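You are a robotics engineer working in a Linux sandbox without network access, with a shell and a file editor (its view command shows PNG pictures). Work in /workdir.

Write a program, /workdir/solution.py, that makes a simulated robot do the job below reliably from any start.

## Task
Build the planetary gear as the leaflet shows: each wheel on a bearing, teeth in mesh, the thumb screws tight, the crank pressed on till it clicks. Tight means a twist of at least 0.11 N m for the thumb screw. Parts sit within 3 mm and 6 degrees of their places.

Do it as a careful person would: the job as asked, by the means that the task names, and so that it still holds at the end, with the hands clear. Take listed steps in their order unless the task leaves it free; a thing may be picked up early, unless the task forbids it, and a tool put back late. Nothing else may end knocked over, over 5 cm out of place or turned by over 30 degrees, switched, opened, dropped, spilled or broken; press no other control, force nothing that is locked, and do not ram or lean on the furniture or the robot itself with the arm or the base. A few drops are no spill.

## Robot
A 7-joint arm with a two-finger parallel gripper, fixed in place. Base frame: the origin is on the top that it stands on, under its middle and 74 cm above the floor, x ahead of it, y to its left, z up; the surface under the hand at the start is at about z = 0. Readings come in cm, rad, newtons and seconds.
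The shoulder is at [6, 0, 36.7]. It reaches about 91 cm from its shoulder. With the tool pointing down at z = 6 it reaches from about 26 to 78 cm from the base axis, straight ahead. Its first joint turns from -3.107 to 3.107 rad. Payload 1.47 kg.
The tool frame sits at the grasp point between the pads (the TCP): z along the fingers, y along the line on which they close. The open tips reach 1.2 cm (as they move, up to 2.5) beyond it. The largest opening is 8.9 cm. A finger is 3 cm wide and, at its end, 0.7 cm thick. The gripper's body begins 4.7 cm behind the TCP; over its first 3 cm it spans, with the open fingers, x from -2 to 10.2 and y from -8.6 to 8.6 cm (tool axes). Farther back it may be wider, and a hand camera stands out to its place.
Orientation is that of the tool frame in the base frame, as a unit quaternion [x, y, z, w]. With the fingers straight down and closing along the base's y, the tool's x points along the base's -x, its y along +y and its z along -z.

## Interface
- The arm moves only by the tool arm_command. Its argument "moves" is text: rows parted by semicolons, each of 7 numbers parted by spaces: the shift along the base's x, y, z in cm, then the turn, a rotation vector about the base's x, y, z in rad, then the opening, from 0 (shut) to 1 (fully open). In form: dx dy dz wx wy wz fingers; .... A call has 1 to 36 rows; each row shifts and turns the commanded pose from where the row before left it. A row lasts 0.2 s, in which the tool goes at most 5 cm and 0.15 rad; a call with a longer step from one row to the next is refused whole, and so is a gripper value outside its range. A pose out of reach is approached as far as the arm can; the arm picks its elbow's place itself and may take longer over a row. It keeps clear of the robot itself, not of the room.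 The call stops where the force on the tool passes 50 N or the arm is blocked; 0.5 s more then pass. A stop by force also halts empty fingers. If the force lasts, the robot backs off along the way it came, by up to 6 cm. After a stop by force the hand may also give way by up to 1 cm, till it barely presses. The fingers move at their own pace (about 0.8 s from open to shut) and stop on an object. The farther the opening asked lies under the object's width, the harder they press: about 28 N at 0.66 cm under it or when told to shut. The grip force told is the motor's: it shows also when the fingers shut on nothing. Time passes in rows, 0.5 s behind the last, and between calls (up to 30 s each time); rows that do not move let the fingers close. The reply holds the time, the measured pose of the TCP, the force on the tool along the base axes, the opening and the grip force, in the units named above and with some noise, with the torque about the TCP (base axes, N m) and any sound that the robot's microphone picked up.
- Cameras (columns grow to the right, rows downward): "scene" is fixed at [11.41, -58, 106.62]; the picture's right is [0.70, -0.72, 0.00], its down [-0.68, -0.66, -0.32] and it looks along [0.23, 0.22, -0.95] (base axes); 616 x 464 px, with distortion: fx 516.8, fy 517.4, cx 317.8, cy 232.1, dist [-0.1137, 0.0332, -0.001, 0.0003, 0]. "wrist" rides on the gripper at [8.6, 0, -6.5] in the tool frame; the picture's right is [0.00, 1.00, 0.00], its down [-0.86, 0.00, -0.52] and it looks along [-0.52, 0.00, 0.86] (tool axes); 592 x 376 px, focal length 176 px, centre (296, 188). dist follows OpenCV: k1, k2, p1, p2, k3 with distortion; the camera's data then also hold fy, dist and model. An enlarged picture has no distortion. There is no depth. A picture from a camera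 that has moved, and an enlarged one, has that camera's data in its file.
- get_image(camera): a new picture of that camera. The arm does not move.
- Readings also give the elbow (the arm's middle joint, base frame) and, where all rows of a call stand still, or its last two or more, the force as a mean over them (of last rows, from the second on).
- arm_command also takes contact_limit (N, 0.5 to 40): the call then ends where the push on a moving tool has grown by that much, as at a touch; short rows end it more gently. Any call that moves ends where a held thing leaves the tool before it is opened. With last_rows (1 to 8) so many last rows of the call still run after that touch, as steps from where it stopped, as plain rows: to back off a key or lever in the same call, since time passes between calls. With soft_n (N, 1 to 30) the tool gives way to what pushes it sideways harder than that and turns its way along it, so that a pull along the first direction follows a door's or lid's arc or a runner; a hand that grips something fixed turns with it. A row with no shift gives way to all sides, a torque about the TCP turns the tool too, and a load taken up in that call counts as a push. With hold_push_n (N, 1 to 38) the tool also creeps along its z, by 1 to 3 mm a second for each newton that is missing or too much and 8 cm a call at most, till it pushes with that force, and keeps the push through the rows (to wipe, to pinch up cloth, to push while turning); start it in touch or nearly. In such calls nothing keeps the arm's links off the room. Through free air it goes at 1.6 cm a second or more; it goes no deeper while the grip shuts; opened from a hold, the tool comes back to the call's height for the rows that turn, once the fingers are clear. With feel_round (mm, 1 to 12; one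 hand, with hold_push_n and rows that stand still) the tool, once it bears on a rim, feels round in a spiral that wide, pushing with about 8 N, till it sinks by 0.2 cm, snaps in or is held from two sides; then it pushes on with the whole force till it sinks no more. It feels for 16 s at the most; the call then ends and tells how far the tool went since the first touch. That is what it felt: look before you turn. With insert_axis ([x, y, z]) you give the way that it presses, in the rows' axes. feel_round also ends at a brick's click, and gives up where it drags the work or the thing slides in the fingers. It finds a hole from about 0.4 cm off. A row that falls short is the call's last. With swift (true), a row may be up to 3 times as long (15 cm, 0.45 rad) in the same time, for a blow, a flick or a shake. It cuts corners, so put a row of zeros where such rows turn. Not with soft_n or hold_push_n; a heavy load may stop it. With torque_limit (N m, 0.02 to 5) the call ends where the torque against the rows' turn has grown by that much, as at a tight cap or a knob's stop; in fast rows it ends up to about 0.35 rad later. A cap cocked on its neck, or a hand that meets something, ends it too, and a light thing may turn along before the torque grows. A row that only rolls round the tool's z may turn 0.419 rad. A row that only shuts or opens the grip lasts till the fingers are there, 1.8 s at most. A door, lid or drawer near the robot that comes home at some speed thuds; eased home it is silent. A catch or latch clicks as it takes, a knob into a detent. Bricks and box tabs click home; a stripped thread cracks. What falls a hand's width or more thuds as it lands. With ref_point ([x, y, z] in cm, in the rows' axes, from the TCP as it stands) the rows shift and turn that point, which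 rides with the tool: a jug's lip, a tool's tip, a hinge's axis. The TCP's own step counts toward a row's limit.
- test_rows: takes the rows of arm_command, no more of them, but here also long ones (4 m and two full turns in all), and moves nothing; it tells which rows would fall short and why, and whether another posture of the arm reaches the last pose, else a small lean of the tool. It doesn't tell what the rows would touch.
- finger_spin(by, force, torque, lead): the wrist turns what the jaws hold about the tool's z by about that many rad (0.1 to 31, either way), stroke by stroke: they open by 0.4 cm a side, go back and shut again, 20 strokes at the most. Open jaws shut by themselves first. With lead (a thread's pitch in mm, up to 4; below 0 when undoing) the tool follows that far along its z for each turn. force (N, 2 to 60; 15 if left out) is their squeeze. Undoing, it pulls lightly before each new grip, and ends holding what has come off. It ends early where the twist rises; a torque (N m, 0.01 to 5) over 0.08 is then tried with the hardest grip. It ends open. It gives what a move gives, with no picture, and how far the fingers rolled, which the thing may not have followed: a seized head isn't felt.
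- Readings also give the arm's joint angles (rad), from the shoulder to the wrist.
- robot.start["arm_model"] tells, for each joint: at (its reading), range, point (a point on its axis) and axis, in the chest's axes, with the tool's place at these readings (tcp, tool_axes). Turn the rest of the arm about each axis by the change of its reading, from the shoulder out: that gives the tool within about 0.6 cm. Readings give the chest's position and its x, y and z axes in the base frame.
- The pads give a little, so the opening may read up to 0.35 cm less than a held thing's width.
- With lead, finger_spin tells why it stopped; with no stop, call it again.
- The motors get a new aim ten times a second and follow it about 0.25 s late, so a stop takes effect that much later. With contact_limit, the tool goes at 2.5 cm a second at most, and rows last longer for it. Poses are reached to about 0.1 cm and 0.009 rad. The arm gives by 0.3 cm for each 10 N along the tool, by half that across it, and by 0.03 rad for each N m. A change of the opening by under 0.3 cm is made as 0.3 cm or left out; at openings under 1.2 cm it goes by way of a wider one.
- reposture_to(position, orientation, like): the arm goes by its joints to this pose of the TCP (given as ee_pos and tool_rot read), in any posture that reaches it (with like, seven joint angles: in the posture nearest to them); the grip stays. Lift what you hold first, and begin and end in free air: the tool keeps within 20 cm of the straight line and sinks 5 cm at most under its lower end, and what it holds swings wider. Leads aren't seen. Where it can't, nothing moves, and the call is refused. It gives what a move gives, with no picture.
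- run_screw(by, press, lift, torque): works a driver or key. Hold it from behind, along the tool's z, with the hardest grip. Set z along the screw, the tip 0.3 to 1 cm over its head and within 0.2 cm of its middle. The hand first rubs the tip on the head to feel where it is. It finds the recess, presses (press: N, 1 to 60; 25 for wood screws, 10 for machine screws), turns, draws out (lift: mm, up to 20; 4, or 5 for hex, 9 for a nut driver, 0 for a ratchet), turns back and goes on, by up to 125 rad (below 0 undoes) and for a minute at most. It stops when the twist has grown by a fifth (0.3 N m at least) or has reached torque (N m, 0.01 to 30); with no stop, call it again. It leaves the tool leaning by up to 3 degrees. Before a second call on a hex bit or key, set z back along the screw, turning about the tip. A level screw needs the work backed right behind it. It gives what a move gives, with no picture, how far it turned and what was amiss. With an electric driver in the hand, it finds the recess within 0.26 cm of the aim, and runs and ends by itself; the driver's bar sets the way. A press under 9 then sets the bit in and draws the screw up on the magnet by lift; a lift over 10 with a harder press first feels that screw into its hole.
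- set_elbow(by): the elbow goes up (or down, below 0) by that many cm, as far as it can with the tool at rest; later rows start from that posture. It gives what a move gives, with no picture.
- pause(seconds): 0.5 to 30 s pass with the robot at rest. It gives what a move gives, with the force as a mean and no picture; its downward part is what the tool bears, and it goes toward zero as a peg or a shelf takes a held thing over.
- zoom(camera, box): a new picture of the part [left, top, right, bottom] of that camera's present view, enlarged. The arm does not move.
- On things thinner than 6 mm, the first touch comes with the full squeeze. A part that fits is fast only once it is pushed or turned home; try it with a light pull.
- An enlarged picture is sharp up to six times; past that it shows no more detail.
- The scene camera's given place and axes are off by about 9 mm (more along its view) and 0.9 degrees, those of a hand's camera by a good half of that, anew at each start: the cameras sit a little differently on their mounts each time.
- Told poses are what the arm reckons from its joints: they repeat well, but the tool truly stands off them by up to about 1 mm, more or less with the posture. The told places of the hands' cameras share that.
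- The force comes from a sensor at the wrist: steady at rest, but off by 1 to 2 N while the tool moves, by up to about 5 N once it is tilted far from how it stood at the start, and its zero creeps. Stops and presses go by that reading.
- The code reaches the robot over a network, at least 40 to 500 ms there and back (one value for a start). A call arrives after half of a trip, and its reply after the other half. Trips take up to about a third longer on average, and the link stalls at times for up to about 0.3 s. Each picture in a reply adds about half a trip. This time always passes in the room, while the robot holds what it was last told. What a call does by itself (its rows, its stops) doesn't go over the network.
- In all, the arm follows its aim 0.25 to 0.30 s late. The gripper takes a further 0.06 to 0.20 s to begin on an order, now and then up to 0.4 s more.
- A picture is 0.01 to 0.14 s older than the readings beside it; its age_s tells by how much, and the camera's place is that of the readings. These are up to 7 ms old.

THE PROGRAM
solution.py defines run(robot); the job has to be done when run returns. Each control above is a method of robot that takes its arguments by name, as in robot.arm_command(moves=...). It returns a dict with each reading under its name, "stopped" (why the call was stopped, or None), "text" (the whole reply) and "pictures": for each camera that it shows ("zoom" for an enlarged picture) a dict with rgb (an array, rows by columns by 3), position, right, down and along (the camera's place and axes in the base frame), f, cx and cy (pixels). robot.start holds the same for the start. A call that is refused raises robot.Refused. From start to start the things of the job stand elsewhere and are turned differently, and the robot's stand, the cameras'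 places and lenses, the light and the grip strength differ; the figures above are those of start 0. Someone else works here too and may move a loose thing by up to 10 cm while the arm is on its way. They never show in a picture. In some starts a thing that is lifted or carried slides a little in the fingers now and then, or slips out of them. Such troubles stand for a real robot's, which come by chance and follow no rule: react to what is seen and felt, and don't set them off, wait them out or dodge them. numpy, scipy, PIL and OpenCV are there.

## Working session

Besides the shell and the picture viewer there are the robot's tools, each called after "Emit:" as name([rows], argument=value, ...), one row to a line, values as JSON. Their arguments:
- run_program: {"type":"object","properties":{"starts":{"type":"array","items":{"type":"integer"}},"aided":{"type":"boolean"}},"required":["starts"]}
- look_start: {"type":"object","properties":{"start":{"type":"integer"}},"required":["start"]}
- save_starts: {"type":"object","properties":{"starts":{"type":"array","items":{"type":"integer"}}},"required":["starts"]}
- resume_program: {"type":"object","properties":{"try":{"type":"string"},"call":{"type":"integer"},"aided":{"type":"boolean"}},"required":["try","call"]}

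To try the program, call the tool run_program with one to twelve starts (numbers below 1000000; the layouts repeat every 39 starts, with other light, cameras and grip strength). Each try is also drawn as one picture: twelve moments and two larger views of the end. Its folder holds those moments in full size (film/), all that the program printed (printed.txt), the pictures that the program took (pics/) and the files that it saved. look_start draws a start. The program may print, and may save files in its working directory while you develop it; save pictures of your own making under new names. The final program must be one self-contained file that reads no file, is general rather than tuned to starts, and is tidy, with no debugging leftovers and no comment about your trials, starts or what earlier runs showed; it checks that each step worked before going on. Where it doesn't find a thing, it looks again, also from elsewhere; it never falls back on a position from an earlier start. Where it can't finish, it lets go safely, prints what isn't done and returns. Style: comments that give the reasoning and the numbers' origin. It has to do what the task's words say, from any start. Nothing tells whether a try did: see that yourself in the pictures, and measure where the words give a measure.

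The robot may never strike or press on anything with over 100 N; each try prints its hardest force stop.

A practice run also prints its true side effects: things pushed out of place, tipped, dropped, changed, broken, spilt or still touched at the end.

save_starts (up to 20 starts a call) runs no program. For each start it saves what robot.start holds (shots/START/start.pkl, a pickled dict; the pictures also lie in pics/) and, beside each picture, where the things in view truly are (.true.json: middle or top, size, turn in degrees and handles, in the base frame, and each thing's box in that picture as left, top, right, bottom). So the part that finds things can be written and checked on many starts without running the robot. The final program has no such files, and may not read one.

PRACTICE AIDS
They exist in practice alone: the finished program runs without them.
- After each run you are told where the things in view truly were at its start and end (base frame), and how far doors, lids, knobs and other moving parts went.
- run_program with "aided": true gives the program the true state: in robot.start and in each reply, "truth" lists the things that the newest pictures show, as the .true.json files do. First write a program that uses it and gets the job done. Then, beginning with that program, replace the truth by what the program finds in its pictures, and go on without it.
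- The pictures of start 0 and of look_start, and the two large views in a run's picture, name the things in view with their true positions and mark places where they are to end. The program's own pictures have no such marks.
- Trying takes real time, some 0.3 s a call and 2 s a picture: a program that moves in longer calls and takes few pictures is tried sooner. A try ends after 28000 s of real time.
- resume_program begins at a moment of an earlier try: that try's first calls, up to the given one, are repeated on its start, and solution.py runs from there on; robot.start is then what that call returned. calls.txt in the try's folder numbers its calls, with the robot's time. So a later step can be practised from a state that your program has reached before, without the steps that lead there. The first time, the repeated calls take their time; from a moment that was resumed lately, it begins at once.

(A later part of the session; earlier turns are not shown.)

```bash
cd /workdir && cat src/70_handle.py src/72_fetch.py
```

```text
# ---------------------------------------------------------------- taking and setting down

ROOM_COST = {1.0: 0, 0.5: 0.3, 0.25: 1.2, 0.12: 3.0}
RELEASE = 0.6     # the fingers open by this much to let go
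Pick = collections.namedtuple("Pick", "grasp opening")


class Handler(Workplace):
    """Plans grasps, picks parts up, checks how they sit in the hand and sets them down."""

    grasp = None    # by which the held part was taken
    scene = None    # where a part was last handled, and so where to look if it is lost
    failed = ()     # poses of the tool at which a part could not be taken

    def strain(self, T, openings, heights):
        """A cost for having the tool at T: little room, a joint near its end, a straight wrist."""
        key = (tuple(np.round(T, 3).ravel()), openings)
        if key not in heights.costs:
            room = heights.room(T, openings)
            q = self.posture(T, heights) if room else None
            # A wrist bent backwards or far aside hangs low, and the arm twists on its way there.
            if (q is None or abs(q[6]) > 2.97 or q[5] < -0.1 or abs(q[4]) > 1.7
                    or self.arm.kin.inverse(shift(0, 0, 7) @ T) is None):
                heights.costs[key] = np.inf
            else:
                near_ends = np.maximum([abs(q[6]) - 2.3, abs(q[6]) - 2.88, 0.8 - q[3], 0.6 - q[5]], 0)
                heights.costs[key] = (ROOM_COST[room] + 0.1 * abs(q[6]) + 0.2 * abs(q[4])
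                                      + near_ends @ (1, 40, 2, 1.5))
        return heights.costs[key]

    def best_goal(self, in_hand, width, goals, heights, enough=0.0):
        """The cheapest of the goals for a part held so, with its cost."""
        best = (np.inf, None)
        for goal in goals:
            T = goal @ inv(in_hand)
            if T[2, 2] < -0.45:   # the fingers lean by 63 degrees at most
                best = min(best, (self.strain(T, (width, width + RELEASE), heights), goal), key=first)
            if best[0] < enough:
                break
        return best

    def plan(self, thing, grasps, goals_for, heights):
        """The cheapest Pick with which the part can also be brought to a goal, or None."""
        best, least = None, np.inf
        for grasp in grasps:
            if grasp.cost + 0.15 >= least:
                break
            T, up = thing.pose @ grasp.pose, thing.pose[:3, :3] @ grasp.up
            for play, cost in ((1.2, grasp.cost), (0.6, grasp.cost + 0.4)):
                opening = grasp.width + play
                if cost >= least or not heights.room(shift(2 * up) @ T, (opening,)):
                    continue
                cost += self.strain(T, (opening, grasp.width), heights)
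                cost += 2 * sum(norm((T - tried)[:3, 3]) < 1 and norm(rotvec(T @ inv(tried))) < 0.3 for tried in self.failed)
                if cost < least and self.arm.kin.inverse(shift(5 * up) @ T) is None:
                    break
                if cost < least:
                    cost += self.best_goal(inv(grasp.pose), grasp.width, goals_for(grasp), heights, 0.8)[0] // 0.8
                if cost < least:
                    best, least = Pick(grasp, opening), cost
        return best

    def part_fitter(self, thing, margin=0.4, loose=False):
        """Takes a picture where the hand is; returns a function that fits the part's pose to it."""
        points = thing.points
        view = self.arm.look(np.vstack([points.min(0) - margin, points.max(0) + margin, points]))
        if loose:
            self.cover_alike(view, thing.kind, thing.middle)
        view.cover |= self.arm.fingers_in(view)
        knurl = thing.kind == "screw" and Knurl([view], thing.middle)
        cues = part_cues(thing.kind, view)

        def fit(start, pivot, spread):
            if knurl:
                pose, grade = knurl.refine(start, pivot, spread)
            else:
                pose, grade = refine(cues, start, pivot, spread, (12, 8, 5, 3, 2))
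            note("fit", thing.kind, grade, pose, thing.pose, pivot, view)
            return ring_phase([view], pose) if thing.kind == "ring" else pose, grade

        return fit

    def pick(self, thing, pick):
        arm, grasp = self.arm, pick.grasp
        up = thing.pose[:3, :3] @ grasp.up
        tips = apply(grasp.pose, hand_points(round(grasp.width, 1))[0]) @ grasp.up
        depth = (np.vstack(SHAPES[thing.kind]) @ grasp.up).max() - tips.min()
        failed, self.failed = self.failed, (*self.failed, thing.pose @ grasp.pose)
        self.scene = thing.middle
        arm.grip(pick.opening)
        self.travel(shift((depth + 2.5) * up) @ thing.pose @ grasp.pose)
        fit = self.part_fitter(thing, loose=True)
        pose, grade = fit(thing.pose, shift(thing.middle), (0.15, 0.15, 1e-4, 1e-4, 1e-4, 0.04))
        end_on = abs(facing(arm.camera(), pose))
        in_place = norm(Thing(thing.kind, pose).middle - thing.middle) < 0.4
        if (grade < 0.55 and {"screw": end_on > 0.75, "bearing": end_on < 0.4}.get(thing.kind)
                or 0.17 < grade < 0.45 and in_place):
            pose = thing.pose   # little of it shows from here; the fingers will tell
        elif grade < 0.45 or not in_place:
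            thing.measured = False
            raise Trouble(f"the {thing.kind} is no longer where it was")
        thing.pose = pose
        T = pose @ grasp.pose
        arm.move(shift((depth + 0.4) * up) @ T)
        touched = arm.probe(T, 4)
        if touched and (arm.position - T[:3, 3]) @ up > 0.25:
            raise Trouble(f"the fingers met something above the {thing.kind}")
        if not touched and norm(arm.position - T[:3, 3]) > 0.1:
            arm.move(T)
        before = arm.pose
        arm.grip(0)
        # The pads centre the part between them; the closing may also shake the arm a little.
        in_hand = inv(shift((arm.position - before[:3, 3]) * [0, 0, 1]) @ before) @ pose
        in_hand = shift(0, -(in_hand @ grasp.pose)[1, 3], 0) @ in_hand
        note("picked", thing.kind, arm.opening, in_hand, inv(grasp.pose))
        if not -0.4 < arm.opening - grasp.width < 0.25:
            thing.measured, closed = False, arm.opening
            arm.grip(pick.opening)
            raise Trouble(f"the fingers closed to {closed:.1f} cm on the {thing.kind}")
        self.things.remove(thing)
        self.held, self.grasp, self.failed = Thing(thing.kind, in_hand), grasp, failed
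        arm.move(shift(1.8 * up) @ arm.pose, 0.75)

    def holding(self):
        return self.held is not None and self.arm.opening > 0.6 * self.grasp.width

    def check_hold(self):
        """Measures where the part sits between the pads: it can slide and swing in their plane.
        Tells whether the picture showed that."""
        arm = self.arm
        if not self.holding():
            raise Trouble(f"the {self.held.kind} has slipped out of the fingers")
        thing = Thing(self.held.kind, arm.pose @ self.held.pose)
        closing = arm.pose[:3, 1]
        pivot = shift(apply(arm.pose, (0, 0, tip_reach(self.grasp.width) - 0.5)))
        pivot[:3, :3] = np.stack([unit(np.cross(closing, Z)), closing, unit(Z - closing * closing[2])], 1)
        fit = self.part_fitter(thing, 0.8)
        free = (0.1, 0.06, 0.15, 0.005, 0.03, 0.02)
        poses = [thing.pose]
        if thing.kind == "sun":   # its round shaft can roll between the pads, and its teeth with it
            poses = [thing.pose @ turn(a * Z) for a in wrap(angles(5, PI / 6), PI / 6)]
        pose, grade = max((fit(start, pivot, free) for start in poses), key=second)
        for drop, swung, start in itertools.product((0.2, 0.45, 0.7, 1.0), (0, 0.15, -0.15), poses):
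            if grade > (0.45 if thing.kind == "screw" else 0.62):   # as good as an unmoved part gets
                break
            start = pivot @ shift(0, 0, -drop) @ turn(swung * Y) @ inv(pivot) @ start
            other, better = fit(start, pivot, free)
            pose, grade = (other, better) if better > grade + 0.1 else (pose, grade)
        if grade < 0.4:
            return False
        # One picture tells the depth only to a millimetre, that of a screw's knurl to three, and
        # glare makes short parts seem aslant. Changes as small as that are mostly the picture's.
        moved = inv(pivot) @ pose @ inv(thing.pose) @ pivot
        undo, spread = np.zeros(6), np.array(free)
        doubt, share = (0.35, 1.0) if thing.kind == "screw" else (0.15, 0.5)
        if abs(moved[0, 3]) < doubt:
            undo[0], spread[0] = -share * moved[0, 3], 0.015
        if thing.kind in ("bearing", "spacer", "screw") and abs(rotvec(moved)[1]) < 0.15:
            undo[4], spread[4] = -rotvec(moved)[1], 0.002
        pose, _ = fit(pivot @ twist(undo) @ inv(pivot) @ pose, pivot, spread)
        self.held.pose = inv(arm.pose) @ pose
        return True

    def carry(self, goals, hover, enough=0.0):
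        """Brings the held part above the best of the goals, and returns that goal. The finger tips
        may seem a hair too deep for it, as the part's height in the hand is not known that well."""
        heights = self.heights()
        for slack in (0, 0.4):
            raised = [shift(0, 0, slack) @ goal for goal in goals]
            cost, goal = self.best_goal(self.held.pose, self.grasp.width, raised, heights, enough)
            if goal is not None:
                note("goal", cost)
                goal = shift(0, 0, -slack) @ goal
                self.travel(shift(0, 0, hover) @ goal @ inv(self.held.pose))
                return goal
        raise Trouble(f"there is no room to put the {self.held.kind} down as it is held")

    def let_go(self):
        """Opens the fingers a little; returns the part as it was left."""
        thing = Thing(self.held.kind, self.arm.pose @ self.held.pose)
        self.arm.grip(self.grasp.width + RELEASE)
        self.held, self.scene = None, thing.middle
        return thing

    def set_down(self, goals, enough=0.0):
        """Carries the held part to one of the goals, lowers it till it touches, and leaves it there."""
        goal = self.carry(goals, 3.0, enough)
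        self.check_hold()
        T = goal @ inv(self.held.pose)
        self.arm.move(shift(0, 0, 1.2) @ T)
        self.arm.probe(shift(0, 0, -0.6) @ T, 2.5, 0.3)
        self.things.append(self.let_go())
        self.arm.lift(3.5)


# ---------------------------------------------------------------- fetching a part the right way up

# A short part cannot be turned through a right angle and set down flat, as a corner of each pad
# would come under it. It is let go this far short of flat, well past its tipping point.
ONTO_ITS_END = {"bearing": 0.9, "planet": 0.8, "sun": 0.25}
ONTO_ITS_SIDE = {"screw": 0.35, "planet": 0.2}
SHUT = 0.15   # an opening at which the tips act as one, but do not squeeze each other


class Fetcher(Handler):
    """Finds a part and ends up holding it ready to fit, turning it over on the way if need be."""

    def on_plate(self, thing):
        return inside(PLATE, apply(inv(self.base), thing.middle))

    def find(self, kind, passed_over=()):
        """A measured part of that kind. If none is known, the table is searched again tile by tile,
        at last from the sides too, which shows what the gear hides."""
        here = apply(inv(self.kit), self.arm.position if self.scene is None else self.scene)
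        nearest = sorted(TILES, key=lambda tile: norm(np.reshape(tile, (2, 2)).mean(1) - here[:2]))
        outer = [tile for tile in OUTER_TILES   # but not those under the robot itself
                 if norm((apply(self.kit, block(tile, 0, 0).mean(0)) - self.arm.kin.shoulder)[:2]) > 25]
        looks = [(tile, np.zeros(3)) for tile in nearest + outer]
        looks += [(tile, self.kit[:3, :3] @ aside) for aside in ((7, 4, -4), (-7, -4, -4)) for tile in nearest]
        while True:
            least = 0.3 if len(looks) > 2 * len(TILES) else 0.02
            known = [t for t in self.things if t.kind == kind and t.merit > least and t not in passed_over]
            if known:
                # What has fallen on the plate comes first, as it is in the way of the building.
                thing = max(known, key=lambda t: (t.merit > 0.5 and self.on_plate(t), t.measured, t.merit))
                likely = thing.merit > 0.5
                if self.examine(thing, thorough=likely):
                    return thing
                if likely:   # it may have been moved, by 10 cm at most
                    self.survey_round(thing.middle, 10)
            elif looks and not passed_over:
                tile, aside = looks.pop(0)
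                self.survey([tile], aside)
                if kind in ("bearing", "screw") and len(looks) in (2 * len(TILES), 0):
                    for order, thing in enumerate(self.on_the_gear(kind) + self.maps.glints(kind, here)):
                        if self.examine(thing, thorough=order < 4):
                            self.things.append(thing)
                            return thing
            else:
                return None

    def on_the_gear(self, kind):
        """The likeliest place of a screw that has fallen onto the gear, which the survey leaves out."""
        centre = apply(self.base, 5 * Z)
        views = self.views_round(kind, centre, 7.5, 17) if kind == "screw" else []
        note("gear", views)
        return [Thing(kind, shift(Knurl(views, centre).busiest(centre, 7.5) - Knurl.HEAD))] if views else []

    def neighbours(self, thing, reach):
        points = thing.points[::4]
        gaps = [(min(map(other.distance, points[cv2.convexHull(points[:, :2].astype(np.float32), returnPoints=False).ravel()])), other)
                for other in self.things if other is not thing]
        return [other for gap, other in sorted(gaps, key=first) if gap < reach]

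    def measure_neighbours(self, thing, reach):
        for other in self.neighbours(thing, reach):
            if other in self.things and not other.measured and other.merit > 0.3:
                self.examine(other)

    def spots_for(self, kind, up, near, heights):
        """Places on the mat that are clear all round for a part with its direction `up` upwards,
        the roomiest in easy reach first."""
        points = Thing(kind, resting(kind, up, np.zeros(3), 0)).points
        spots, spare = heights.free_spots(norm(points[:, :2], axis=1).max() + 0.6)
        reach = norm((spots - self.arm.kin.shoulder)[:, :2], axis=1)
        costs = 0.03 * norm(spots - near, axis=1) - np.minimum(spare, 4) + 0.3 * np.maximum(abs(reach - 47) - 11, 0)
        costs += 5 * (norm(spots - near, axis=1) < 4)   # where it lies now has not done
        # What rolls off the mat's edge there would fall from the table.
        costs += 0.5 * np.maximum(MAT[2] + 7 - apply(inv(self.kit), spots)[:, 1], 0)
        chosen = []
        for spot in spots[np.argsort(costs)]:
            if len(chosen) < 14 and all(norm(spot - other) > 6 for other in chosen):
                chosen.append(spot)
        return chosen

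    def ways_to_move(self, thing, heights, seats):
        """Functions that give the goals for a grasp: standing the part up, else laying it where it
        can be stood up from. The hand leans by some 60 degrees for that, and needs a bare lane.
        Each goal leaves the part so that the next grasp is handy, and the last one reaches a seat."""
        kind = thing.kind

        def leading_to(goals_for, grasps):
            good = (g for g in grasps if self.best_goal(inv(g.pose), g.width, goals_for(g), heights, np.inf)[0] < np.inf)
            return list(itertools.islice(good, 8))

        def fitting(grasps):
            grasps = [grasp for grasp in grasps if grasp.fitting]
            return leading_to(lambda grasp: seats, grasps) if seats else grasps[:8]

        def handy(up, grasps, count):
            poses = []
            for spot in self.spots_for(kind, up, thing.middle, heights):
                turns = [resting(kind, up, spot, a) for a in angles(12)]
                good = (T for T in turns if any(self.strain(T @ g.pose, (g.width + 1.2,), heights) < 2 for g in grasps))
                if abs(up[2]) > 0.7 and kind not in ("carrier", "crank"):   # round: all headings are alike
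                    good = turns if next(good, None) is not None else []
                poses += good
                if len(poses) >= count:
                    break
            return poses

        stands = handy(Z, fitting(standing_grasps(kind, 1)), 72)
        if kind in ("spacer", "bearing"):   # their ends are alike
            stands += [about(Thing(kind, T).middle, PI * T[:3, 0]) @ T for T in stands]

        @functools.lru_cache(maxsize=None)
        def layings(*up):
            grasps = grasps_of(Thing(kind, resting(kind, np.array(up), np.zeros(3), 0)))
            steep = fitting(grasps) if kind == "screw" else leading_to(toppling if kind in ONTO_ITS_END else standing, grasps)
            return handy(np.array(up), steep, 16)

        def standing(grasp):
            return stands

        def lying(grasp):
            across = unit(np.cross(Z, grasp.pose[:3, 1]))
            return layings(*across) + layings(*-across) if abs(grasp.up[2]) > 0.7 else layings(*grasp.up)

        def toppling(grasp):
            goals, short = (lying(grasp), ONTO_ITS_SIDE) if abs(grasp.up[2]) > 0.7 else (stands, ONTO_ITS_END)

            def aslant(T):
                tilted = T @ turn(short[kind] * np.cross(grasp.up, T[2, :3]))
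                low, tilted_low = (Thing(kind, P).points[:, 2].min() for P in (T, tilted))
                return shift(0, 0, low - tilted_low) @ tilted

            level = abs(grasp.pose[2, 1]) < 0.1   # else it would come to rest on a finger
            return list(map(aslant, goals)) if level else []

        def elsewhere(grasp):
            spots = self.spots_for(kind, grasp.up, thing.middle, heights)[:4]
            return [resting(kind, grasp.up, spot, a) for spot in spots for a in angles(12)]

        if kind not in ON_ITS_SIDE or (thing.pose[2, 2] > 0.7 and kind != "screw"):
            return [standing]
        if abs(thing.pose[2, 2]) > 0.7:   # on the wrong end
            return [toppling if kind in ONTO_ITS_SIDE else lying, elsewhere]
        return [standing] * (kind not in ("screw", "bearing")) + [toppling] * (kind in ONTO_ITS_END) + [lying]

    def move_part(self, thing, seats=()):
        """Sets a part down elsewhere, better placed for taking. Tells whether there was a way."""
        heights = self.heights(thing)
        for grasps, goals_for in itertools.product((grasps_of, awkward_grasps), self.ways_to_move(thing, heights, seats)):
            pick = self.plan(thing, grasps(thing), goals_for, heights)
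            note("plan", thing.kind, grasps.__name__[:5] + " " + goals_for.__name__, pick)
            if pick:
                self.pick(thing, pick)
                self.set_down(goals_for(pick.grasp))
                return True
        return False

    def drag(self, thing):
        """Slides a hemmed-in part into the open, with the shut finger tips bearing on it: they
        hold better than the ground does. Tells whether there was a way."""
        arm, heights, middle = self.arm, self.heights(thing), thing.middle
        body = np.vstack([middle + share * (thing.points[::2] - middle) for share in (0.5, 0.9)])
        top, grasps = np.r_[middle[:2], thing.points[:, 2].max()], grasps_of(thing)[:72:3]
        stances = [(0, x, y) for x in (0, 0.8, -0.8, 1.5, -1.5) for y in (0, 0.8, -0.8)]
        stances += [(lean, 0, 0) for lean in (0.3, -0.3, 0.6, -0.6)]
        hands = [(4 * abs(lean) + abs(x) + 2 * abs(y), pinch(top, Z, polar(1, a), SHUT, lean) @ shift(x, y, 0))
                 for a in angles(24) for lean, x, y in stances]
        hands = [(cost + self.strain(T, (SHUT,), heights), T) for cost, T in hands]
        hands = [T for cost, T in sorted(hands, key=first) if cost < np.inf]
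        options = []
        for move in (polar(length, a) for length in (1.5, 3, 4.5) for a in angles(16)):
            way = [shift(share * move) for share in np.linspace(0.1, 1, 10)]
            blocked = min(heights.gap(apply(P, body), 0) for P in way) < min(heights.gap(body, 0), 0) - 0.05
            falls = heights.gap(middle + [move], 0) > heights.gap(middle[None], 0) + 0.3
            to_the_edge = apply(inv(self.kit), middle + move)[1] < MAT[2] + 3 and move @ self.kit[:3, 1] < -0.1
            if blocked or falls or to_the_edge:
                continue
            T = next((T for T in hands if all(heights.room(P @ T, (SHUT,)) for P in way[::3])
                      and self.strain(way[-1] @ T, (SHUT,), heights) < np.inf), None)
            if T is not None:
                roomy = sum(heights.room(way[-1] @ thing.pose @ g.pose, (g.width + 1.2,)) for g in grasps)
                options.append((roomy - 0.05 * norm(move), move, T))
        roomy, move, T = max(options, key=first, default=(0, None, None))
        note("drag", thing.kind, len(hands), len(options), roomy, move)
        if roomy <= 0:
            return False
        self.scene = middle
        arm.grip(SHUT)
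        self.travel(shift(0, 0, 3) @ T)
        arm.move(shift(0, 0, 0.8) @ T)
        if arm.probe(shift(0, 0, -0.5) @ T, 2.5, 0.2):
            arm.rows([np.r_[arm.loading_step(0.12), 0, 0, 0]])
            arm.rows([np.r_[move / 15, 0, 0, 0]] * 15, contact_limit=7)
            thing.pose = shift((arm.position - T[:3, 3]) * [1, 1, 0]) @ thing.pose
        arm.lift(3.5, 0.7)
        return True

    def make_room(self, thing):
        """Does one thing to free a hemmed-in part, the least first. Tells whether there was one."""
        phantoms = [other for other in self.neighbours(thing, 6) if other.merit < 0.3]
        self.things = [other for other in self.things if other not in phantoms]
        close, farther = ([other for other in self.neighbours(thing, reach) if other.measured][:4] for reach in (2, 9))
        return bool(phantoms or any(map(self.move_part, close)) or self.drag(thing)
                    or any(map(self.move_part, farther[len(close):])))

    def fetch(self, kind, goals):
        """Ends holding a part of that kind so that it can be put at one of the goals."""
        passed_over = []
        for _ in range(14):
            thing = self.find(kind, passed_over)
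            if thing is None and not passed_over:
                raise Hopeless(f"no {kind} is to be found")
            if thing is None:   # each of them is hemmed in
                if not any(map(self.make_room, passed_over)):
                    raise Trouble(f"the fingers cannot get at the {kind}")
                passed_over = []
                continue
            if apply(inv(self.kit), thing.points)[:, 1].max() > MAT[3]:   # here the hand needs all the room there is
                self.fixed = Heights(self.kit, self.maps.leaflet_foot)
            for reach in (3.0, 9.0):
                self.measure_neighbours(thing, reach)
                fitting = [grasp for grasp in grasps_of(thing) if grasp.fitting]
                pick = self.plan(thing, fitting, lambda grasp: goals, self.heights(thing))
                note("plan", kind, "direct", pick)
                if pick:
                    return self.pick(thing, pick)
                if self.move_part(thing, goals):
                    break
            else:
                if not (self.on_plate(thing) and self.make_room(thing)):
                    passed_over.append(thing)
        raise Trouble(f"the {kind} could not be stood up")
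```

```bash
cd /workdir && cat src/75_fit.py src/80_build.py src/90_run.py; cat build.sh; cat dev/hooks.py; cat dev/a1.py
```

```text
# ---------------------------------------------------------------- putting parts in their places

class Fitter(Fetcher):
    """Brings a held part down onto its seat, and presses it home if it is a tight fit."""

    def base_cues(self, view):
        """The edges of the plate and of the parts that sit close on it, as far as nothing hides them."""
        cover, cues = self.arm.fingers_in(view), []
        if self.held:
            cover = cover | silhouette(view, self.arm.pose @ self.held.pose, self.held.solid)

        def curves_of(part, pieces):
            def curves(view, T):
                points, normals, signs = outline(view, T @ part.pose, pieces, -1, part.solid, 6)
                return apply(part.pose, points), normals, signs
            return curves

        for kind in ("crank", "sun", "screw", "base", "carrier"):   # from the top down
            for part in (part for part in self.built if part.kind == kind):
                pieces = SHAFT if kind == "sun" else part.solid
                if kind == "base":
                    cues.append(unhidden((view, view.light, pin_curves, 0.03), cover))
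                    continue
                if kind in ("sun", "carrier"):
                    cues.append(unhidden((view, colourfulness(view.rgb, kind), curves_of(part, pieces), 0.1), cover))
                cover = cover | silhouette(view, self.base @ part.pose, pieces)
        for part in self.built[1:]:
            cover = cover | silhouette(view, self.base @ part.pose, part.solid)
        return cues + [unhidden((view, view.light, track_curves, 0.03), cover)]

    def locate(self):
        """Measures the base anew from where the hand is: it can creep on the mat, and the arm's
        own error differs by a millimetre from posture to posture."""
        view = self.arm.look(apply(self.base, np.vstack([polar(6.8, angles(12), TRACK_TOP), PINS + PIN_TOP * Z, [SUN_TOP * Z]])))
        cues = self.base_cues(view)

        def fit(start):
            return fit_edges(cues, lambda x: level(self.base, x), start, np.array([0.2, 0.2, 0.1, 0.01]), (8, 5, 3, 2, 2))

        x, share = fit(np.zeros(4))
        if share < 0.55:   # it may have been shoved
            other, better = fit(search_level(cues, self.base, 3.0))
            x, share = (other, better) if better > share + 0.2 else (x, share)
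        note("locate", x, share, view, cues)
        if share > 0.4:
            self.base = level(self.base, x)

    def stir(self, radius, axis, twist_by, load=0.2):
        """Bears lightly on the part and takes it once round a small circle, turning it to and fro
        about its axis, so that its chamfers catch; then lets the load and the side force off."""
        arm = self.arm
        arm.rest()
        zero, start, step = arm.force, arm.pose, arm.loading_step(load)
        poses = [shift(step)] + [shift(step + polar(radius, a)) @ about(axis, twist_by * np.sin(a) * Z) for a in angles(8)]
        arm.follow([P @ start for P in poses + [shift(step)] * 3])
        force = arm.force - zero
        note("stir", radius, arm.position - start[:3, 3], force)
        arm.rows([np.r_[np.clip(0.025 * force * [1, 1, 0], -0.2, 0.2) - arm.loading_step(0.04 * force[2]), 0, 0, 0]])

    def push(self, seat, limit, stride=0.35, to_click=False):
        """From a light touch, pushes straight down in short steps till the TCP bottoms at the
        height `seat`, or it clicks, or the force reaches the limit; then eases off.
        Returns the height left."""
        arm = self.arm
        arm.rest()
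        zero, spring, loading, clicks = arm.force, np.zeros(3), 1.0, arm.clicks
        for _ in range(40):
            force, before = arm.force - zero, arm.position
            if force[2] > limit or before[2] < seat - 0.35:
                break
            down = np.clip((limit + 1 - force[2]) * 0.04, 0.08, stride)   # the arm yields 0.4 mm/N
            if loading < 0.2 and before[2] > seat + 0.9:
                down = 0.7
            step = arm.loading_step(loading * down) - (1 - loading) * down * Z
            step[:2] += np.clip(0.02 * force[:2], -0.15, 0.15)
            stopped = arm.rows([np.r_[step, 0, 0, 0], np.zeros(6), np.zeros(6)])
            spring = np.zeros(3) if stopped else spring + step - (arm.position - before)
            loading = np.clip(1 - 1.5 * (before - arm.position)[2] / down, 0, 1)
            note("step", arm.position[2] - seat, arm.force - zero, arm.position[:2], arm.opening)
            bottomed = loading > 0.6 and arm.force[2] - zero[2] > force[2] + 10 * down and arm.position[2] < seat + 0.15
            if (arm.clicks > clicks if to_click else bottomed) or (stopped and LET_SLIP not in stopped):
                break
        left = arm.position[2] - seat
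        arm.rows([np.r_[-spring / 3, 0, 0, 0]] * 3)
        return left

    def press(self, part, spot, opening, start, limit=44):
        """Presses a part home with the finger tips on a spot of it, which stands at most `start`
        above its place. Returns how far above its place the spot ended."""
        arm, heights = self.arm, self.heights()
        heights.clear(apply(self.base @ part.pose, spot), 0.7)   # a pin may rise between the tips

        def tool(roll):
            tips = apply(self.base @ part.pose, spot)
            return shift(tips + tip_reach(opening) * Z) @ turn((heading(arm.kin.shoulder - tips) + roll) * Z) @ turn(PI * X)

        # The tips hold best against side forces that run across their closing axis.
        roll = min(PI + angles(24), key=lambda a: self.strain(shift(0, 0, 0.2) @ tool(a), (opening,), heights) + 2 * abs(np.sin(a)))
        hover = shift(0, 0, start + 2.0) @ tool(roll)
        arm.lift(max(0.5, hover[2, 3] - arm.position[2]))
        arm.grip(opening)
        if norm(hover[:3, 3] - arm.position) < 2 and abs(arm.joints - arm.kin.inverse(hover)).max() < 1.7 and part.kind != "crank":
            arm.move(hover)
        else:
            self.travel(hover)
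        self.locate()
        T = tool(roll)
        arm.settle(shift(0, 0, start + 0.4) @ T)
        arm.probe(shift(0, 0, -0.4) @ T, 3)
        left = self.push(T[2, 3], limit, to_click=part.kind == "crank")
        arm.lift(start + 2.0 - left, 1.0)
        note("pressed", left)
        return left

    def touch_at(self, over, reach, limit):
        """Lifts the held part to the height of `over`, goes across to it, and comes down by `reach`
        at most, till it touches. Dragging the part there would swing it in the pads."""
        arm = self.arm
        arm.follow([shift(0, 0, over[2, 3] - arm.position[2]) @ arm.pose, over, over,
                    shift(0, 0, -reach) @ over], 0.3, contact_limit=limit)

    @staticmethod
    def poses_round(T, pitch, count):
        """T and poses beside it on a grid of triangles, the likeliest first: the pictures of a held
        part and of its seat are least sure along the camera's view."""
        along, across = unit(np.cross(T[:3, 1], Z)), T[:3, 1]
        grid = [(i + j / 2, 0.87 * j) for i in range(7, -8, -1) for j in range(-3, 4)]
        return [shift(pitch * (a * along + b * across)) @ T
                for a, b in sorted(grid, key=lambda spot: np.hypot(spot[0], 1.6 * spot[1]))[:count]]

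    def work_in(self, T, step, axis):
        """Lowers the held part onto its seat, stirring it where it catches, till it is down or a
        tight fit has taken hold of it."""
        arm, radius = self.arm, 0.18
        for _ in range(7):
            before = arm.position[2] - T[2, 3]
            arm.probe(shift(0, 0, -before - 0.4) @ arm.pose, 3)
            left = arm.position[2] - T[2, 3]
            note("lowered", left, (arm.position - T[:3, 3])[:2])
            if left < 0.2 or radius > 0.4 or not self.holding():
                break
            self.stir(radius, axis, step.twist * radius / 0.18, 0.3 if step.bites else 0.2)
            if arm.position[2] - T[2, 3] < step.bites:
                break
            radius += 0.08 * (arm.position[2] - T[2, 3] > before - 0.6)

    def find_mouth(self, T, step, axis):
        """For a part that is tight from the start. It goes in freely by only 1.5 mm, less than its
        height in the hand is known to. So it is first set down well beside its seat, and then
        stirred on spots round the seat, till it sinks lower than it stood there."""
        arm, over = self.arm, shift(0, 0, step.entry + 0.35) @ T
        self.touch_at(shift(0.45 * T[:3, 1]) @ over, 0.9, 3)
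        top = arm.position[2]
        note("lowered", top - T[2, 3], (arm.position - T[:3, 3])[:2])
        for spot in self.poses_round(over, 0.2, 13):
            self.touch_at(spot, step.entry + 0.75, 3)
            note("lowered", arm.position[2] - T[2, 3], (arm.position - T[:3, 3])[:2])
            self.stir(0.2, axis, 0, 0.3)
            if arm.position[2] < top - 0.1 or not self.holding():
                return
            top = max(arm.position[2], top - 0.03)   # with each stir it may creep up the pads
        raise Trouble(f"the {step.kind} did not find its seat")

    def tap_in(self, T):
        """Tries the held screw's tip on spots ever farther round the mouth of its hole, where the
        tool is at T, till it goes in."""
        arm = self.arm
        arm.rest()
        free, misses = arm.force, [0.0]
        for spot in self.poses_round(shift(0, 0, 0.45) @ T, 0.1, 45):
            rim_depth = min(misses[-4:])   # with each tap the screw may creep in the pads
            self.touch_at(spot, 0.45 + rim_depth + LEAD_IN + 0.45, 2.5)
            depth = T[2, 3] - arm.position[2]
            if not self.holding() or depth > rim_depth + LEAD_IN + 0.42:
                break
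            # Once the thread has caught, a lift of 3 mm pulls on it with some 6 N.
            arm.rows([np.r_[0.15 * Z, 0, 0, 0]] * 2 + [np.zeros(6)] * 3)
            note("tap", (spot - T)[:2, 3], arm.position - T[:3, 3], depth, arm.force - free)
            if arm.force[2] < free[2] - 2.5 or depth > rim_depth + LEAD_IN - 0.13:
                return arm.rows([np.r_[-0.3 * Z, 0, 0, 0]])
            misses.append(depth)
        raise Trouble("the screw's tip did not find the thread")

    def find_head(self, screw):
        """Measures the head of a screw on its pin by the rim of its top; returns its pose, or None."""
        arm, T = self.arm, self.base @ screw.pose
        view = arm.look(apply(T, cylinder(1.5, 1.3, 3.2)))
        cues = [unhidden((view, view.light, head_curves, 0.03), arm.fingers_in(view))]
        starts = [shift(0, 0, z) @ T for z in np.arange(-0.6, 0.61, 0.1)]
        pose, share = max((refine(cues, S, shift(S[:3, 3]), (0.1, 0.1, 0.1, 1e-4, 1e-4, 1e-4), (4, 3, 2, 1.5))
                           for S in starts), key=second)
        note("head", share, pose, T, view)
        return pose if share > 0.6 and norm((pose - T)[:2, 3]) < 0.4 else None


# ---------------------------------------------------------------- the leaflet's steps

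# place: of the part's underside, in the plate's frame; turns: how many headings are alike;
# entry: the height above that place at which the part can first touch; hover: from where the
# pins are in sight past it; bites: the height under which a tight fit may hold it (0 for a loose
# one); twist: how far to turn it to and fro where it catches; tips: where the finger tips bear
# on it to press it home, and their opening.
Step = collections.namedtuple("Step", "kind place turns entry hover bites twist tips", defaults=(0, 0, None))
SPACER_SEAT = COLLAR_TOP + 0.7
CARRIER_SEAT = SPACER_SEAT + 2.2
SUN_SHOULDER, SUN_TOP = COLLAR_TOP + 5.35, COLLAR_TOP + 6.6
STEPS = (
    [Step("bearing", at + COLLAR_TOP * Z, 24, top - COLLAR_TOP, 6.1, top - COLLAR_TOP, 0, (0.7, 1.2))
     for at, top in zip([np.zeros(3), *PINS], [CENTRE_PIN_TOP] + 3 * [PIN_TOP])]
    + [Step("planet", pin + COLLAR_TOP * Z, 12, 3.6, 6.8, 0.65, 0, (1.4, 1.2)) for pin in PINS]
    + [Step("sun", COLLAR_TOP * Z, 12, 3.1, 6.8, 0.65, 0.07, (6.6, SHUT)),
       Step("ring", TRACK_TOP * Z, 36, 3.7, 7.5, 0, 0.025)]
    + [Step("spacer", pin + SPACER_SEAT * Z, 24, 2.9, 6.5) for pin in PINS]
    + [Step("carrier", CARRIER_SEAT * Z, 3, 3.7, 6.0, 0, 0.03)]
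    + [Step("screw", pin + (PIN_TOP - LEAD_IN) * Z, 24, LEAD_IN, 6.5) for pin in PINS]
    + [Step("crank", SUN_SHOULDER * Z, 1, 1.25, 4.0, 1.25, 0, (1.27, 1.2))])
TIGHT = 0.16    # N m: 0.11 is asked for, and the wrist's sensor may err by 0.02
STROKE = 1.4    # how far the fingers can turn a screw without coming near the sun's shaft


class Builder(Fitter):
    left = 0.0    # how far the part last placed still stands above its seat

    def planets_heading(self):
        """The mean heading of the planets' teeth, from their pattern of colour round each pin."""
        view = self.picture_of(apply(self.base, polar(6.5, angles(12), 4.0)), 20)
        if view is None:
            raise Trouble("the planets cannot be seen")
        colour, around = colourfulness(view.rgb, "planet"), angles(360)
        teeth = [(sample(colour, view.project(apply(self.base, pin + polar(1.9, around, COLLAR_TOP + 0.9)))[None])[0]
                  * np.exp(12j * around)).mean() for pin in PINS]
        note("teeth", np.degrees(np.angle(teeth) / 12), np.abs(teeth), view)
        return np.angle(sum(teeth)) / 12

    def seats(self, step):
        """The poses in which the part is right. Of 12 : 12 : 36 teeth, a gap has to face a tooth."""
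        yaw = PIN_ANGLES[0] if step.kind == "carrier" else 0
        if step.kind in ("sun", "ring"):
            planets = self.planets_heading()
            yaw = PI / 12 - planets if step.kind == "sun" else (planets - PI / 12) / 3
        return [shift(step.place) @ turn((yaw + a) * Z) for a in angles(step.turns)]

    def place(self, step):
        """Fetches the part and leaves it on its seat, or as far down as a tight fit lets it go."""
        arm, seats = self.arm, self.seats(step)
        self.fetch(step.kind, [self.base @ seat for seat in seats])
        seat = inv(self.base) @ self.carry([self.base @ seat for seat in seats], step.hover)
        if not self.check_hold():
            raise Trouble(f"the {step.kind} does not show where it should be between the fingers")
        self.locate()
        arm.clicks = 0
        T, axis = self.base @ seat @ inv(self.held.pose), apply(self.base, step.place)
        if arm.kin.inverse(T) is None:
            raise Trouble(f"the {step.kind} has swung in the fingers, and its place is out of reach")
        arm.settle(shift(0, 0, step.entry + 0.4) @ T)
        if step.kind == "screw":
            self.tap_in(shift(0, 0, step.entry) @ T)
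        else:
            (self.work_in if step.bites < step.entry else self.find_mouth)(T, step, axis)
            self.left = self.push(T[2, 3], 9, 0.25)
            note("worked", step.kind, self.left)
            if not self.holding() or not -0.55 < self.left < step.bites + 0.3:
                raise Trouble(f"the {step.kind} stopped {self.left:.1f} cm above its place")
        self.let_go()
        self.built.append(Thing(step.kind, seat))

    def reject(self, part, reason):
        """Counts a placed part as loose again, so that it will be looked for and taken anew."""
        self.built.remove(part)
        self.things.append(Thing(part.kind, self.base @ part.pose))
        raise Trouble(f"the {part.kind} {reason}")

    def press_home(self, part, step):
        for _ in range(3):
            self.left = self.press(part, step.tips[0] * Z, step.tips[1], max(self.left, 0) + 0.3)
            if self.arm.clicks if part.kind == "crank" else self.left < 0.15:
                break
        if abs(self.left) > 0.3:
            self.reject(part, f"was {self.left:.1f} cm off its height when pressed")
        if part.kind == "crank" and not self.arm.clicks:
            raise Hopeless("the crank was pressed down, but no click was heard")

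    def confirm(self, part, step):
        """Looks whether a loose fit has stayed in its place. Brass does not show against the yellow
        planets, but a spacer that went down its pin's whole length cannot be elsewhere."""
        self.arm.lift(step.entry + 1.5)
        if part.kind != "spacer":
            thing = Thing(part.kind, self.base @ part.pose)
            pose, grade = self.part_fitter(thing)(thing.pose, shift(thing.middle), (0.2, 0.2, 0.3, 0.05, 0.05, 0.01))
            off = norm((pose - thing.pose)[:3, 3]) + slant(pose) * np.ptp(thing.points[:, 0]) / 2
            note("confirm", part.kind, grade, off)
            if grade < 0.3 or off > 0.6:
                self.reject(part, "has not stayed in its place")

    def tighten(self, screw):
        """Takes a started screw from above and turns it till it is both down and tight."""
        arm, lowest = self.arm, PIN_TOP - LEAD_IN - THREAD
        heights, head = self.heights(screw), self.base @ screw.pose
        outward = heading((head - self.base)[:3, 3])

        def tool(roll):   # the finger tips start level with the underside of the head, which sinks
            tips = apply(head, (0, 0, SCREW_TOP - 1.1))
            return shift(tips + tip_reach(1.9) * Z) @ turn((outward + roll) * Z) @ DOWN

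        # Midway through a stroke, the fingers close across the line from the screw to the sun.
        start = STROKE / 2 + min((0, PI), key=lambda a: sum(
            self.strain(tool(a + side * STROKE / 2), (2.6,), heights) for side in (1, -1)))
        arm.lift(max(0.5, self.base[2, 3] + 15 - arm.position[2]))
        arm.grip(2.6)
        self.travel(shift(0, 0, 4.0) @ tool(start))
        self.locate()
        head = self.find_head(screw)
        if head is None:
            self.reject(screw, "does not stand on its pin")
        arm.settle(shift(0, 0, 1.5) @ tool(start))
        if arm.probe(tool(start), 4):
            raise Trouble("the fingers met something beside the screw")
        # Fast strokes would overshoot the torque, so they end 1.5 mm before the screw seems due.
        tight = self.screw_down((min((head - self.base)[2, 3] - lowest, THREAD) - 0.15) / PITCH * 2 * PI)
        arm.lift(4.0)
        head = self.find_head(screw)
        if head is None:
            raise Trouble("the screw's head does not show after turning")
        screw.pose[2, 3] = (head - self.base)[2, 3]
        if not tight or screw.pose[2, 3] > lowest + 0.35:
            raise Trouble("the screw is not both down and tight")

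    def screw_down(self, free):
        """Turns the screw between the fingers stroke by stroke, fast for the first `free` rad.
        Tells whether the twist rose to TIGHT."""
        arm, turned = self.arm, 0.0
        while turned < max(free, 0) + 30:
            arm.grip(0)
            if not 1.5 < arm.opening < 2.15:
                closed = arm.opening
                arm.grip(2.6)
                raise Trouble(f"the fingers closed to {closed:.1f} cm on the screw's head")
            before, fast = arm.pose, turned + STROKE < free
            stopped = arm.roll(STROKE, 0.36 if fast else 0.05, torque_limit=TIGHT)
            rolled = -rotvec(arm.pose @ inv(before))[2]
            note("stroke", turned, rolled, stopped, arm.reply["wrist_torque"], arm.force)
            arm.grip(2.45)
            if stopped:
                return "torque" in stopped
            arm.roll(-STROKE, 0.36)
            turned += rolled
        return False

    def finish(self, part, step):
        if step.kind == "screw":
            self.tighten(part)
        elif step.tips:
            self.press_home(part, step)
        else:
            self.confirm(part, step)
        note("built", part)

    def recover(self):
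        """Leaves the hand empty and clear after a trouble, and looks at what has become of things."""
        arm = self.arm
        if self.held and not self.holding():
            self.held, self.scene = None, arm.position
        arm.lift(max(0.5, self.base[2, 3] + 15 - arm.position[2]))
        if self.held:
            kind, heights = self.held.kind, self.heights()
            ups = [self.grasp.up] + [Z] * (kind != "screw")
            self.set_down([resting(kind, up, spot, a) for up in ups
                           for spot in self.spots_for(kind, up, arm.position, heights) for a in angles(12)], 1.0)
        elif self.scene is not None:
            self.survey_round(self.scene, 11)

    def do(self, step):
        """Does a step, setting things straight and trying again after each trouble."""
        count = len(self.built)
        for attempt in range(8):
            try:
                if attempt:
                    self.recover()
                if len(self.built) == count:
                    self.place(step)
                return self.finish(self.built[-1], step)
            except Hopeless:
                raise
            except (Trouble, self.robot.Refused) as trouble:
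                print(f"{step.kind}: {trouble}")
                note("TROUBLE", trouble)
        raise Trouble(f"the {step.kind} could not be fitted")

    def withdraw(self):
        """Ends with an empty hand, well above the table."""
        arm = self.arm
        try:
            if self.held:
                self.recover()
        except (Trouble, self.robot.Refused) as trouble:
            print(trouble)
        if self.holding():   # it goes down where it is, so that it does not fall
            arm.probe(shift(0, 0, -arm.position[2]) @ arm.pose, 2.5)
            self.let_go()
        arm.follow([shift(0, 0, max(3, 25 - arm.position[2])) @ arm.pose])


def run(robot):
    builder, to_do = Builder(robot), list(STEPS)
    try:
        builder.find_kit()
        builder.survey(TILES)
        while to_do:
            builder.do(to_do[0])
            to_do.pop(0)
        print("The planetary gear is built.")
    except (Trouble, robot.Refused) as trouble:
        print(f"Stopped because {trouble}. Not fitted: {', '.join(step.kind for step in to_do)}.")
    builder.withdraw()
#!/bin/bash
# usage: build.sh [dev files...]   (concatenates the sources; dev files are appended)
cd /workdir; cat src/*.py > sol.py; cat sol.py "$@" > solution.py; python3 -m py_compile solution.py
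# ---- development only
import pickle, time, sys, os, traceback
from PIL import Image
np.set_printoptions(suppress=True,precision=2,linewidth=200)
USUAL={'stopped','text','t','ee_pos','tool_rot','contact_force','mean force','wrist_torque','opening','gripper_force','joint angles','elbow',"joints allow a turn about the tool's z of",'chest position','chest axes','pictures','truth'}
CAP=[1e9]
class Timeout(Exception): pass
class Spy:
    def __init__(s,robot): s._r=robot; s.start=robot.start; s.Refused=robot.Refused; s.n=0; s.truth=robot.start.get('truth'); s.log=open('log.txt','w'); s.t=0
    def __getattr__(s,k):
        f=getattr(s._r,k)
        def g(**a):
            if s.t>CAP[0]: CAP[0]=1e9; raise Timeout()
            s.n+=1; r=f(**a)
            if r.get('truth'): s.truth=r['truth']
            if 'ee_pos' in r:
                s.t=r['t']; m=a.get('moves',''); extra={i:j for i,j in r.items() if i not in USUAL and not i.startswith('stopped')}
                tail=r['text'].split(']]')[-1].strip().replace('\n',' | ').replace('the force on the tool changed by as much as was asked','touch').split('; the commanded')[0]
                s.log.write(f"{s.n} {k[:7]} {m.count(';')+1} {dict((i,j) for i,j in a.items() if i not in('moves','like','position','orientation')) or ''} t{r['t']} {r['ee_pos']} F{r['contact_force']} T{r['wrist_torque']} o{r['opening']} g{r['gripper_force']} q{np.round(r['joint angles'],1).tolist()} {tail} {extra or ''}\n".replace(', ',' '))
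            else: s.log.write(f"{s.n} {k}\n")
            s.log.flush(); return r
        return g
SPY=None; W=None; LAST=[None]
def six(T): return np.r_[T[:3,3],rotvec(T)]
def say(*a):
    SPY.log.write('# '+' '.join(str(np.round(x,2)) if isinstance(x,(float,np.ndarray)) else str(x) for x in a)+'\n'); SPY.log.flush()
def draw(name,view,pts):
    im=cv2.resize(view.picture['rgb'],None,fx=2,fy=2,interpolation=cv2.INTER_CUBIC)
    for u in np.clip(view.project(pts),-9,5e3)*2-.5: cv2.circle(im,(int(round(u[0])),int(round(u[1]))),1,(255,0,255),-1)
    Image.fromarray(im).save(name+'.jpg',quality=88)
def curve(kind,view,pose): return apply(pose,(seal_curves(view,pose) if kind=='bearing' else outline(view,pose,SHAPES[kind],0,spacing=8))[0])
def note(what,*a):
    if SPY is None: return
    n=SPY.n
    if what=='examine':
        say(what,n,a[0],float(a[1]),'merit',float(a[3].merit),(inv(W.kit)@(a[3].pose if a[2] is None else a[2]))[:3,3],*(() if a[2] is None else ('tilt',np.degrees(slant(a[2])))))
        if all(a[4]): dump(f'ex{n}',dict(kind=a[0],thing=tdump(a[3]),views=[vdump(v) for v in a[4]],pose=a[2],kit=W.kit,base=W.base,built=[tdump(t) for t in W.built]))
        if a[2] is not None: draw(f'ex{n}',a[4][0],curve(a[0],a[4][0],a[2]))
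    elif what=='fit':
        kind,g,pose,old,pivot,view=a; say('fit',n,kind,float(g),six(inv(pivot)@pose@inv(old)@pivot))
        dump(f'fit{n}',dict(kind=kind,pose=pose,old=old,pivot=pivot,view=vdump(view),tool=W.arm.pose,opening=W.arm.opening,kit=W.kit)); draw(f'fit{n}',view,curve(kind,view,pose))
    elif what=='locate':
        say(what,n,a[0][:3],round(a[0][3],3),float(a[1])); view=a[2]; T=level(W.base,a[0])
        dump(f'loc{n}',dict(view=vdump(view),kit=W.base,x=a[0],tool=W.arm.pose,opening=W.arm.opening,held=tdump(W.held),built=[tdump(t) for t in W.built[1:]]))
        draw(f'loc{n}',view,apply(T,np.vstack([c[2](view,T)[0] for c in a[3]])))
    elif what=='head':
        say(what,n,float(a[0]),(inv(W.base)@a[1])[:3,3]-(inv(W.base)@a[2])[:3,3]*[1,1,0]); dump(f'head{n}',dict(view=vdump(a[3]),pose=a[1],old=a[2],tool=W.arm.pose,opening=W.arm.opening)); draw(f'head{n}',a[3],apply(a[1],head_curves(a[3],a[1])[0]))
    elif what=='teeth': say(what,n,a[0],a[1]); dump(f'teeth{n}',dict(view=vdump(a[2]),base=W.base)); Image.fromarray(a[2].picture['rgb']).save(f'teeth{n}.png')
    elif what=='gear': a[0] and dump(f'gear{n}',dict(views=[vdump(v) for v in a[0]],base=W.base,built=[tdump(t) for t in W.built]))
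    elif what=='picked': say(what,a[0],a[1],six(a[2]@inv(a[3])))
    elif what=='plan': say(what,a[0],a[1],a[2] and ('cost',round(float(a[2].grasp.cost),2),'open',round(a[2].opening,2),'z.up',round(float(a[2].grasp.pose[:3,2]@a[2].grasp.up),2),'cam',round(float(a[2].grasp.pose[:3,0]@a[2].grasp.up),2)))
    elif what=='survey': say(what,len(a[0]),[(t.kind[:3],*np.round(apply(inv(W.kit),t.middle)[:2]).astype(int).tolist(),round(float(t.merit),1)) for t in a[1] if t.merit>.25])
    elif what=='built': say('BUILT',a[0].kind,'t',SPY.t,'base',(inv(W.kit)@W.base)[:3,3],round(heading((inv(W.kit)@W.base)[:3,0]),3))
    else: say(what,*a)
def dump(name,obj): pickle.dump(obj,open(name+'.pkl','wb'))
def vdump(v): return dict(picture=v.picture,mount=np.r_[(inv(v.told)@v.camera)[:3,3],rotvec(inv(v.told)@v.camera)],gains=v.gains)
def tdump(t): return None if t is None else dict(t.__dict__)
def tload(d):
    if d is None: return None
    t=object.__new__(Thing); t.__dict__.update(d); return t
def save(w,name):
    a=w.arm; say('CHECKPOINT',name,'call',SPY.n)
    dump('cp_'+name,dict(n=SPY.n,start={k:v for k,v in SPY.start.items()},arm=dict(reply=a.reply,asked=a.asked,bias=a.bias,mount=a.mount,gains=a.gains),kit=w.kit,base=w.base,things=[tdump(t) for t in w.things],built=[tdump(t) for t in w.built],held=tdump(w.held),
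       grasp=w.grasp and tuple(w.grasp),rest=dict(scene=w.scene,refuted=w.refuted)))
def begin(robot,cls,path=None):
    global SPY,W
    SPY=Spy(robot)
    if path is None:
        W=cls(SPY); return W
    d=pickle.load(open(path,'rb')); SPY.start=d['start']; SPY.n=d['n']; W=w=cls(SPY); w.arm.__dict__.update(d['arm']); w.set_kit(d['kit'])
    w.things=[tload(t) for t in d['things']]; w.built=[tload(t) for t in d['built']] or w.built; w.base=d.get('base',w.kit); w.held=tload(d['held']); w.__dict__.update(d['rest']); w.maps=Survey(w.kit)
    w.grasp=d.get('grasp') and Grasp(*d['grasp'])
    w.arm.rest(); return w
def shot(w,name,centre,r):
    v=w.arm.look(np.array(centre)+np.vstack([polar(r,angles(8)),[r*Z*.5,-r*Z*.5]])); Image.fromarray(v.picture['rgb']).save(name+'.png'); dump(name,vdump(v)); return v
def which():
    return int(os.getcwd().rsplit('start',1)[1]) if 'start' in os.getcwd() else -1
class Dev(Builder):
    def planets_heading(s):
        return Builder.planets_heading(s) if any(p.kind=='planet' for p in s.built) else 0.
    def do(s,step):
        i=[x is step for x in STEPS].index(True); save(s,str(i)); Builder.do(s,step)
        if i in(3,7,8,12,15,16): shot(s,f'after{i}',apply(s.base,(0,0,5)),7)
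        print(i,round(SPY.t),end='; ')
def run(robot):
    w=begin(robot,Dev); n=which(); print('start',n); CAP[0]=CAPS
    try:
        w.find_kit(); w.survey(TILES)
        for i in SUBSETS.get(n,range(17)): w.do(STEPS[i])
        print('DONE')
        if n not in SUBSETS:
            v=w.picture_of(apply(w.base,polar(7.5,angles(12),4.0)),22); Image.fromarray(v.picture['rgb']).save('final.png')
    except Exception as e:
        print('END',repr(e),traceback.format_exc()[-700:] if not isinstance(e,(Trouble,Timeout)) else '')
    CAP[0]=1e9; w.withdraw()
CAPS=3000
SUBSETS={}
```

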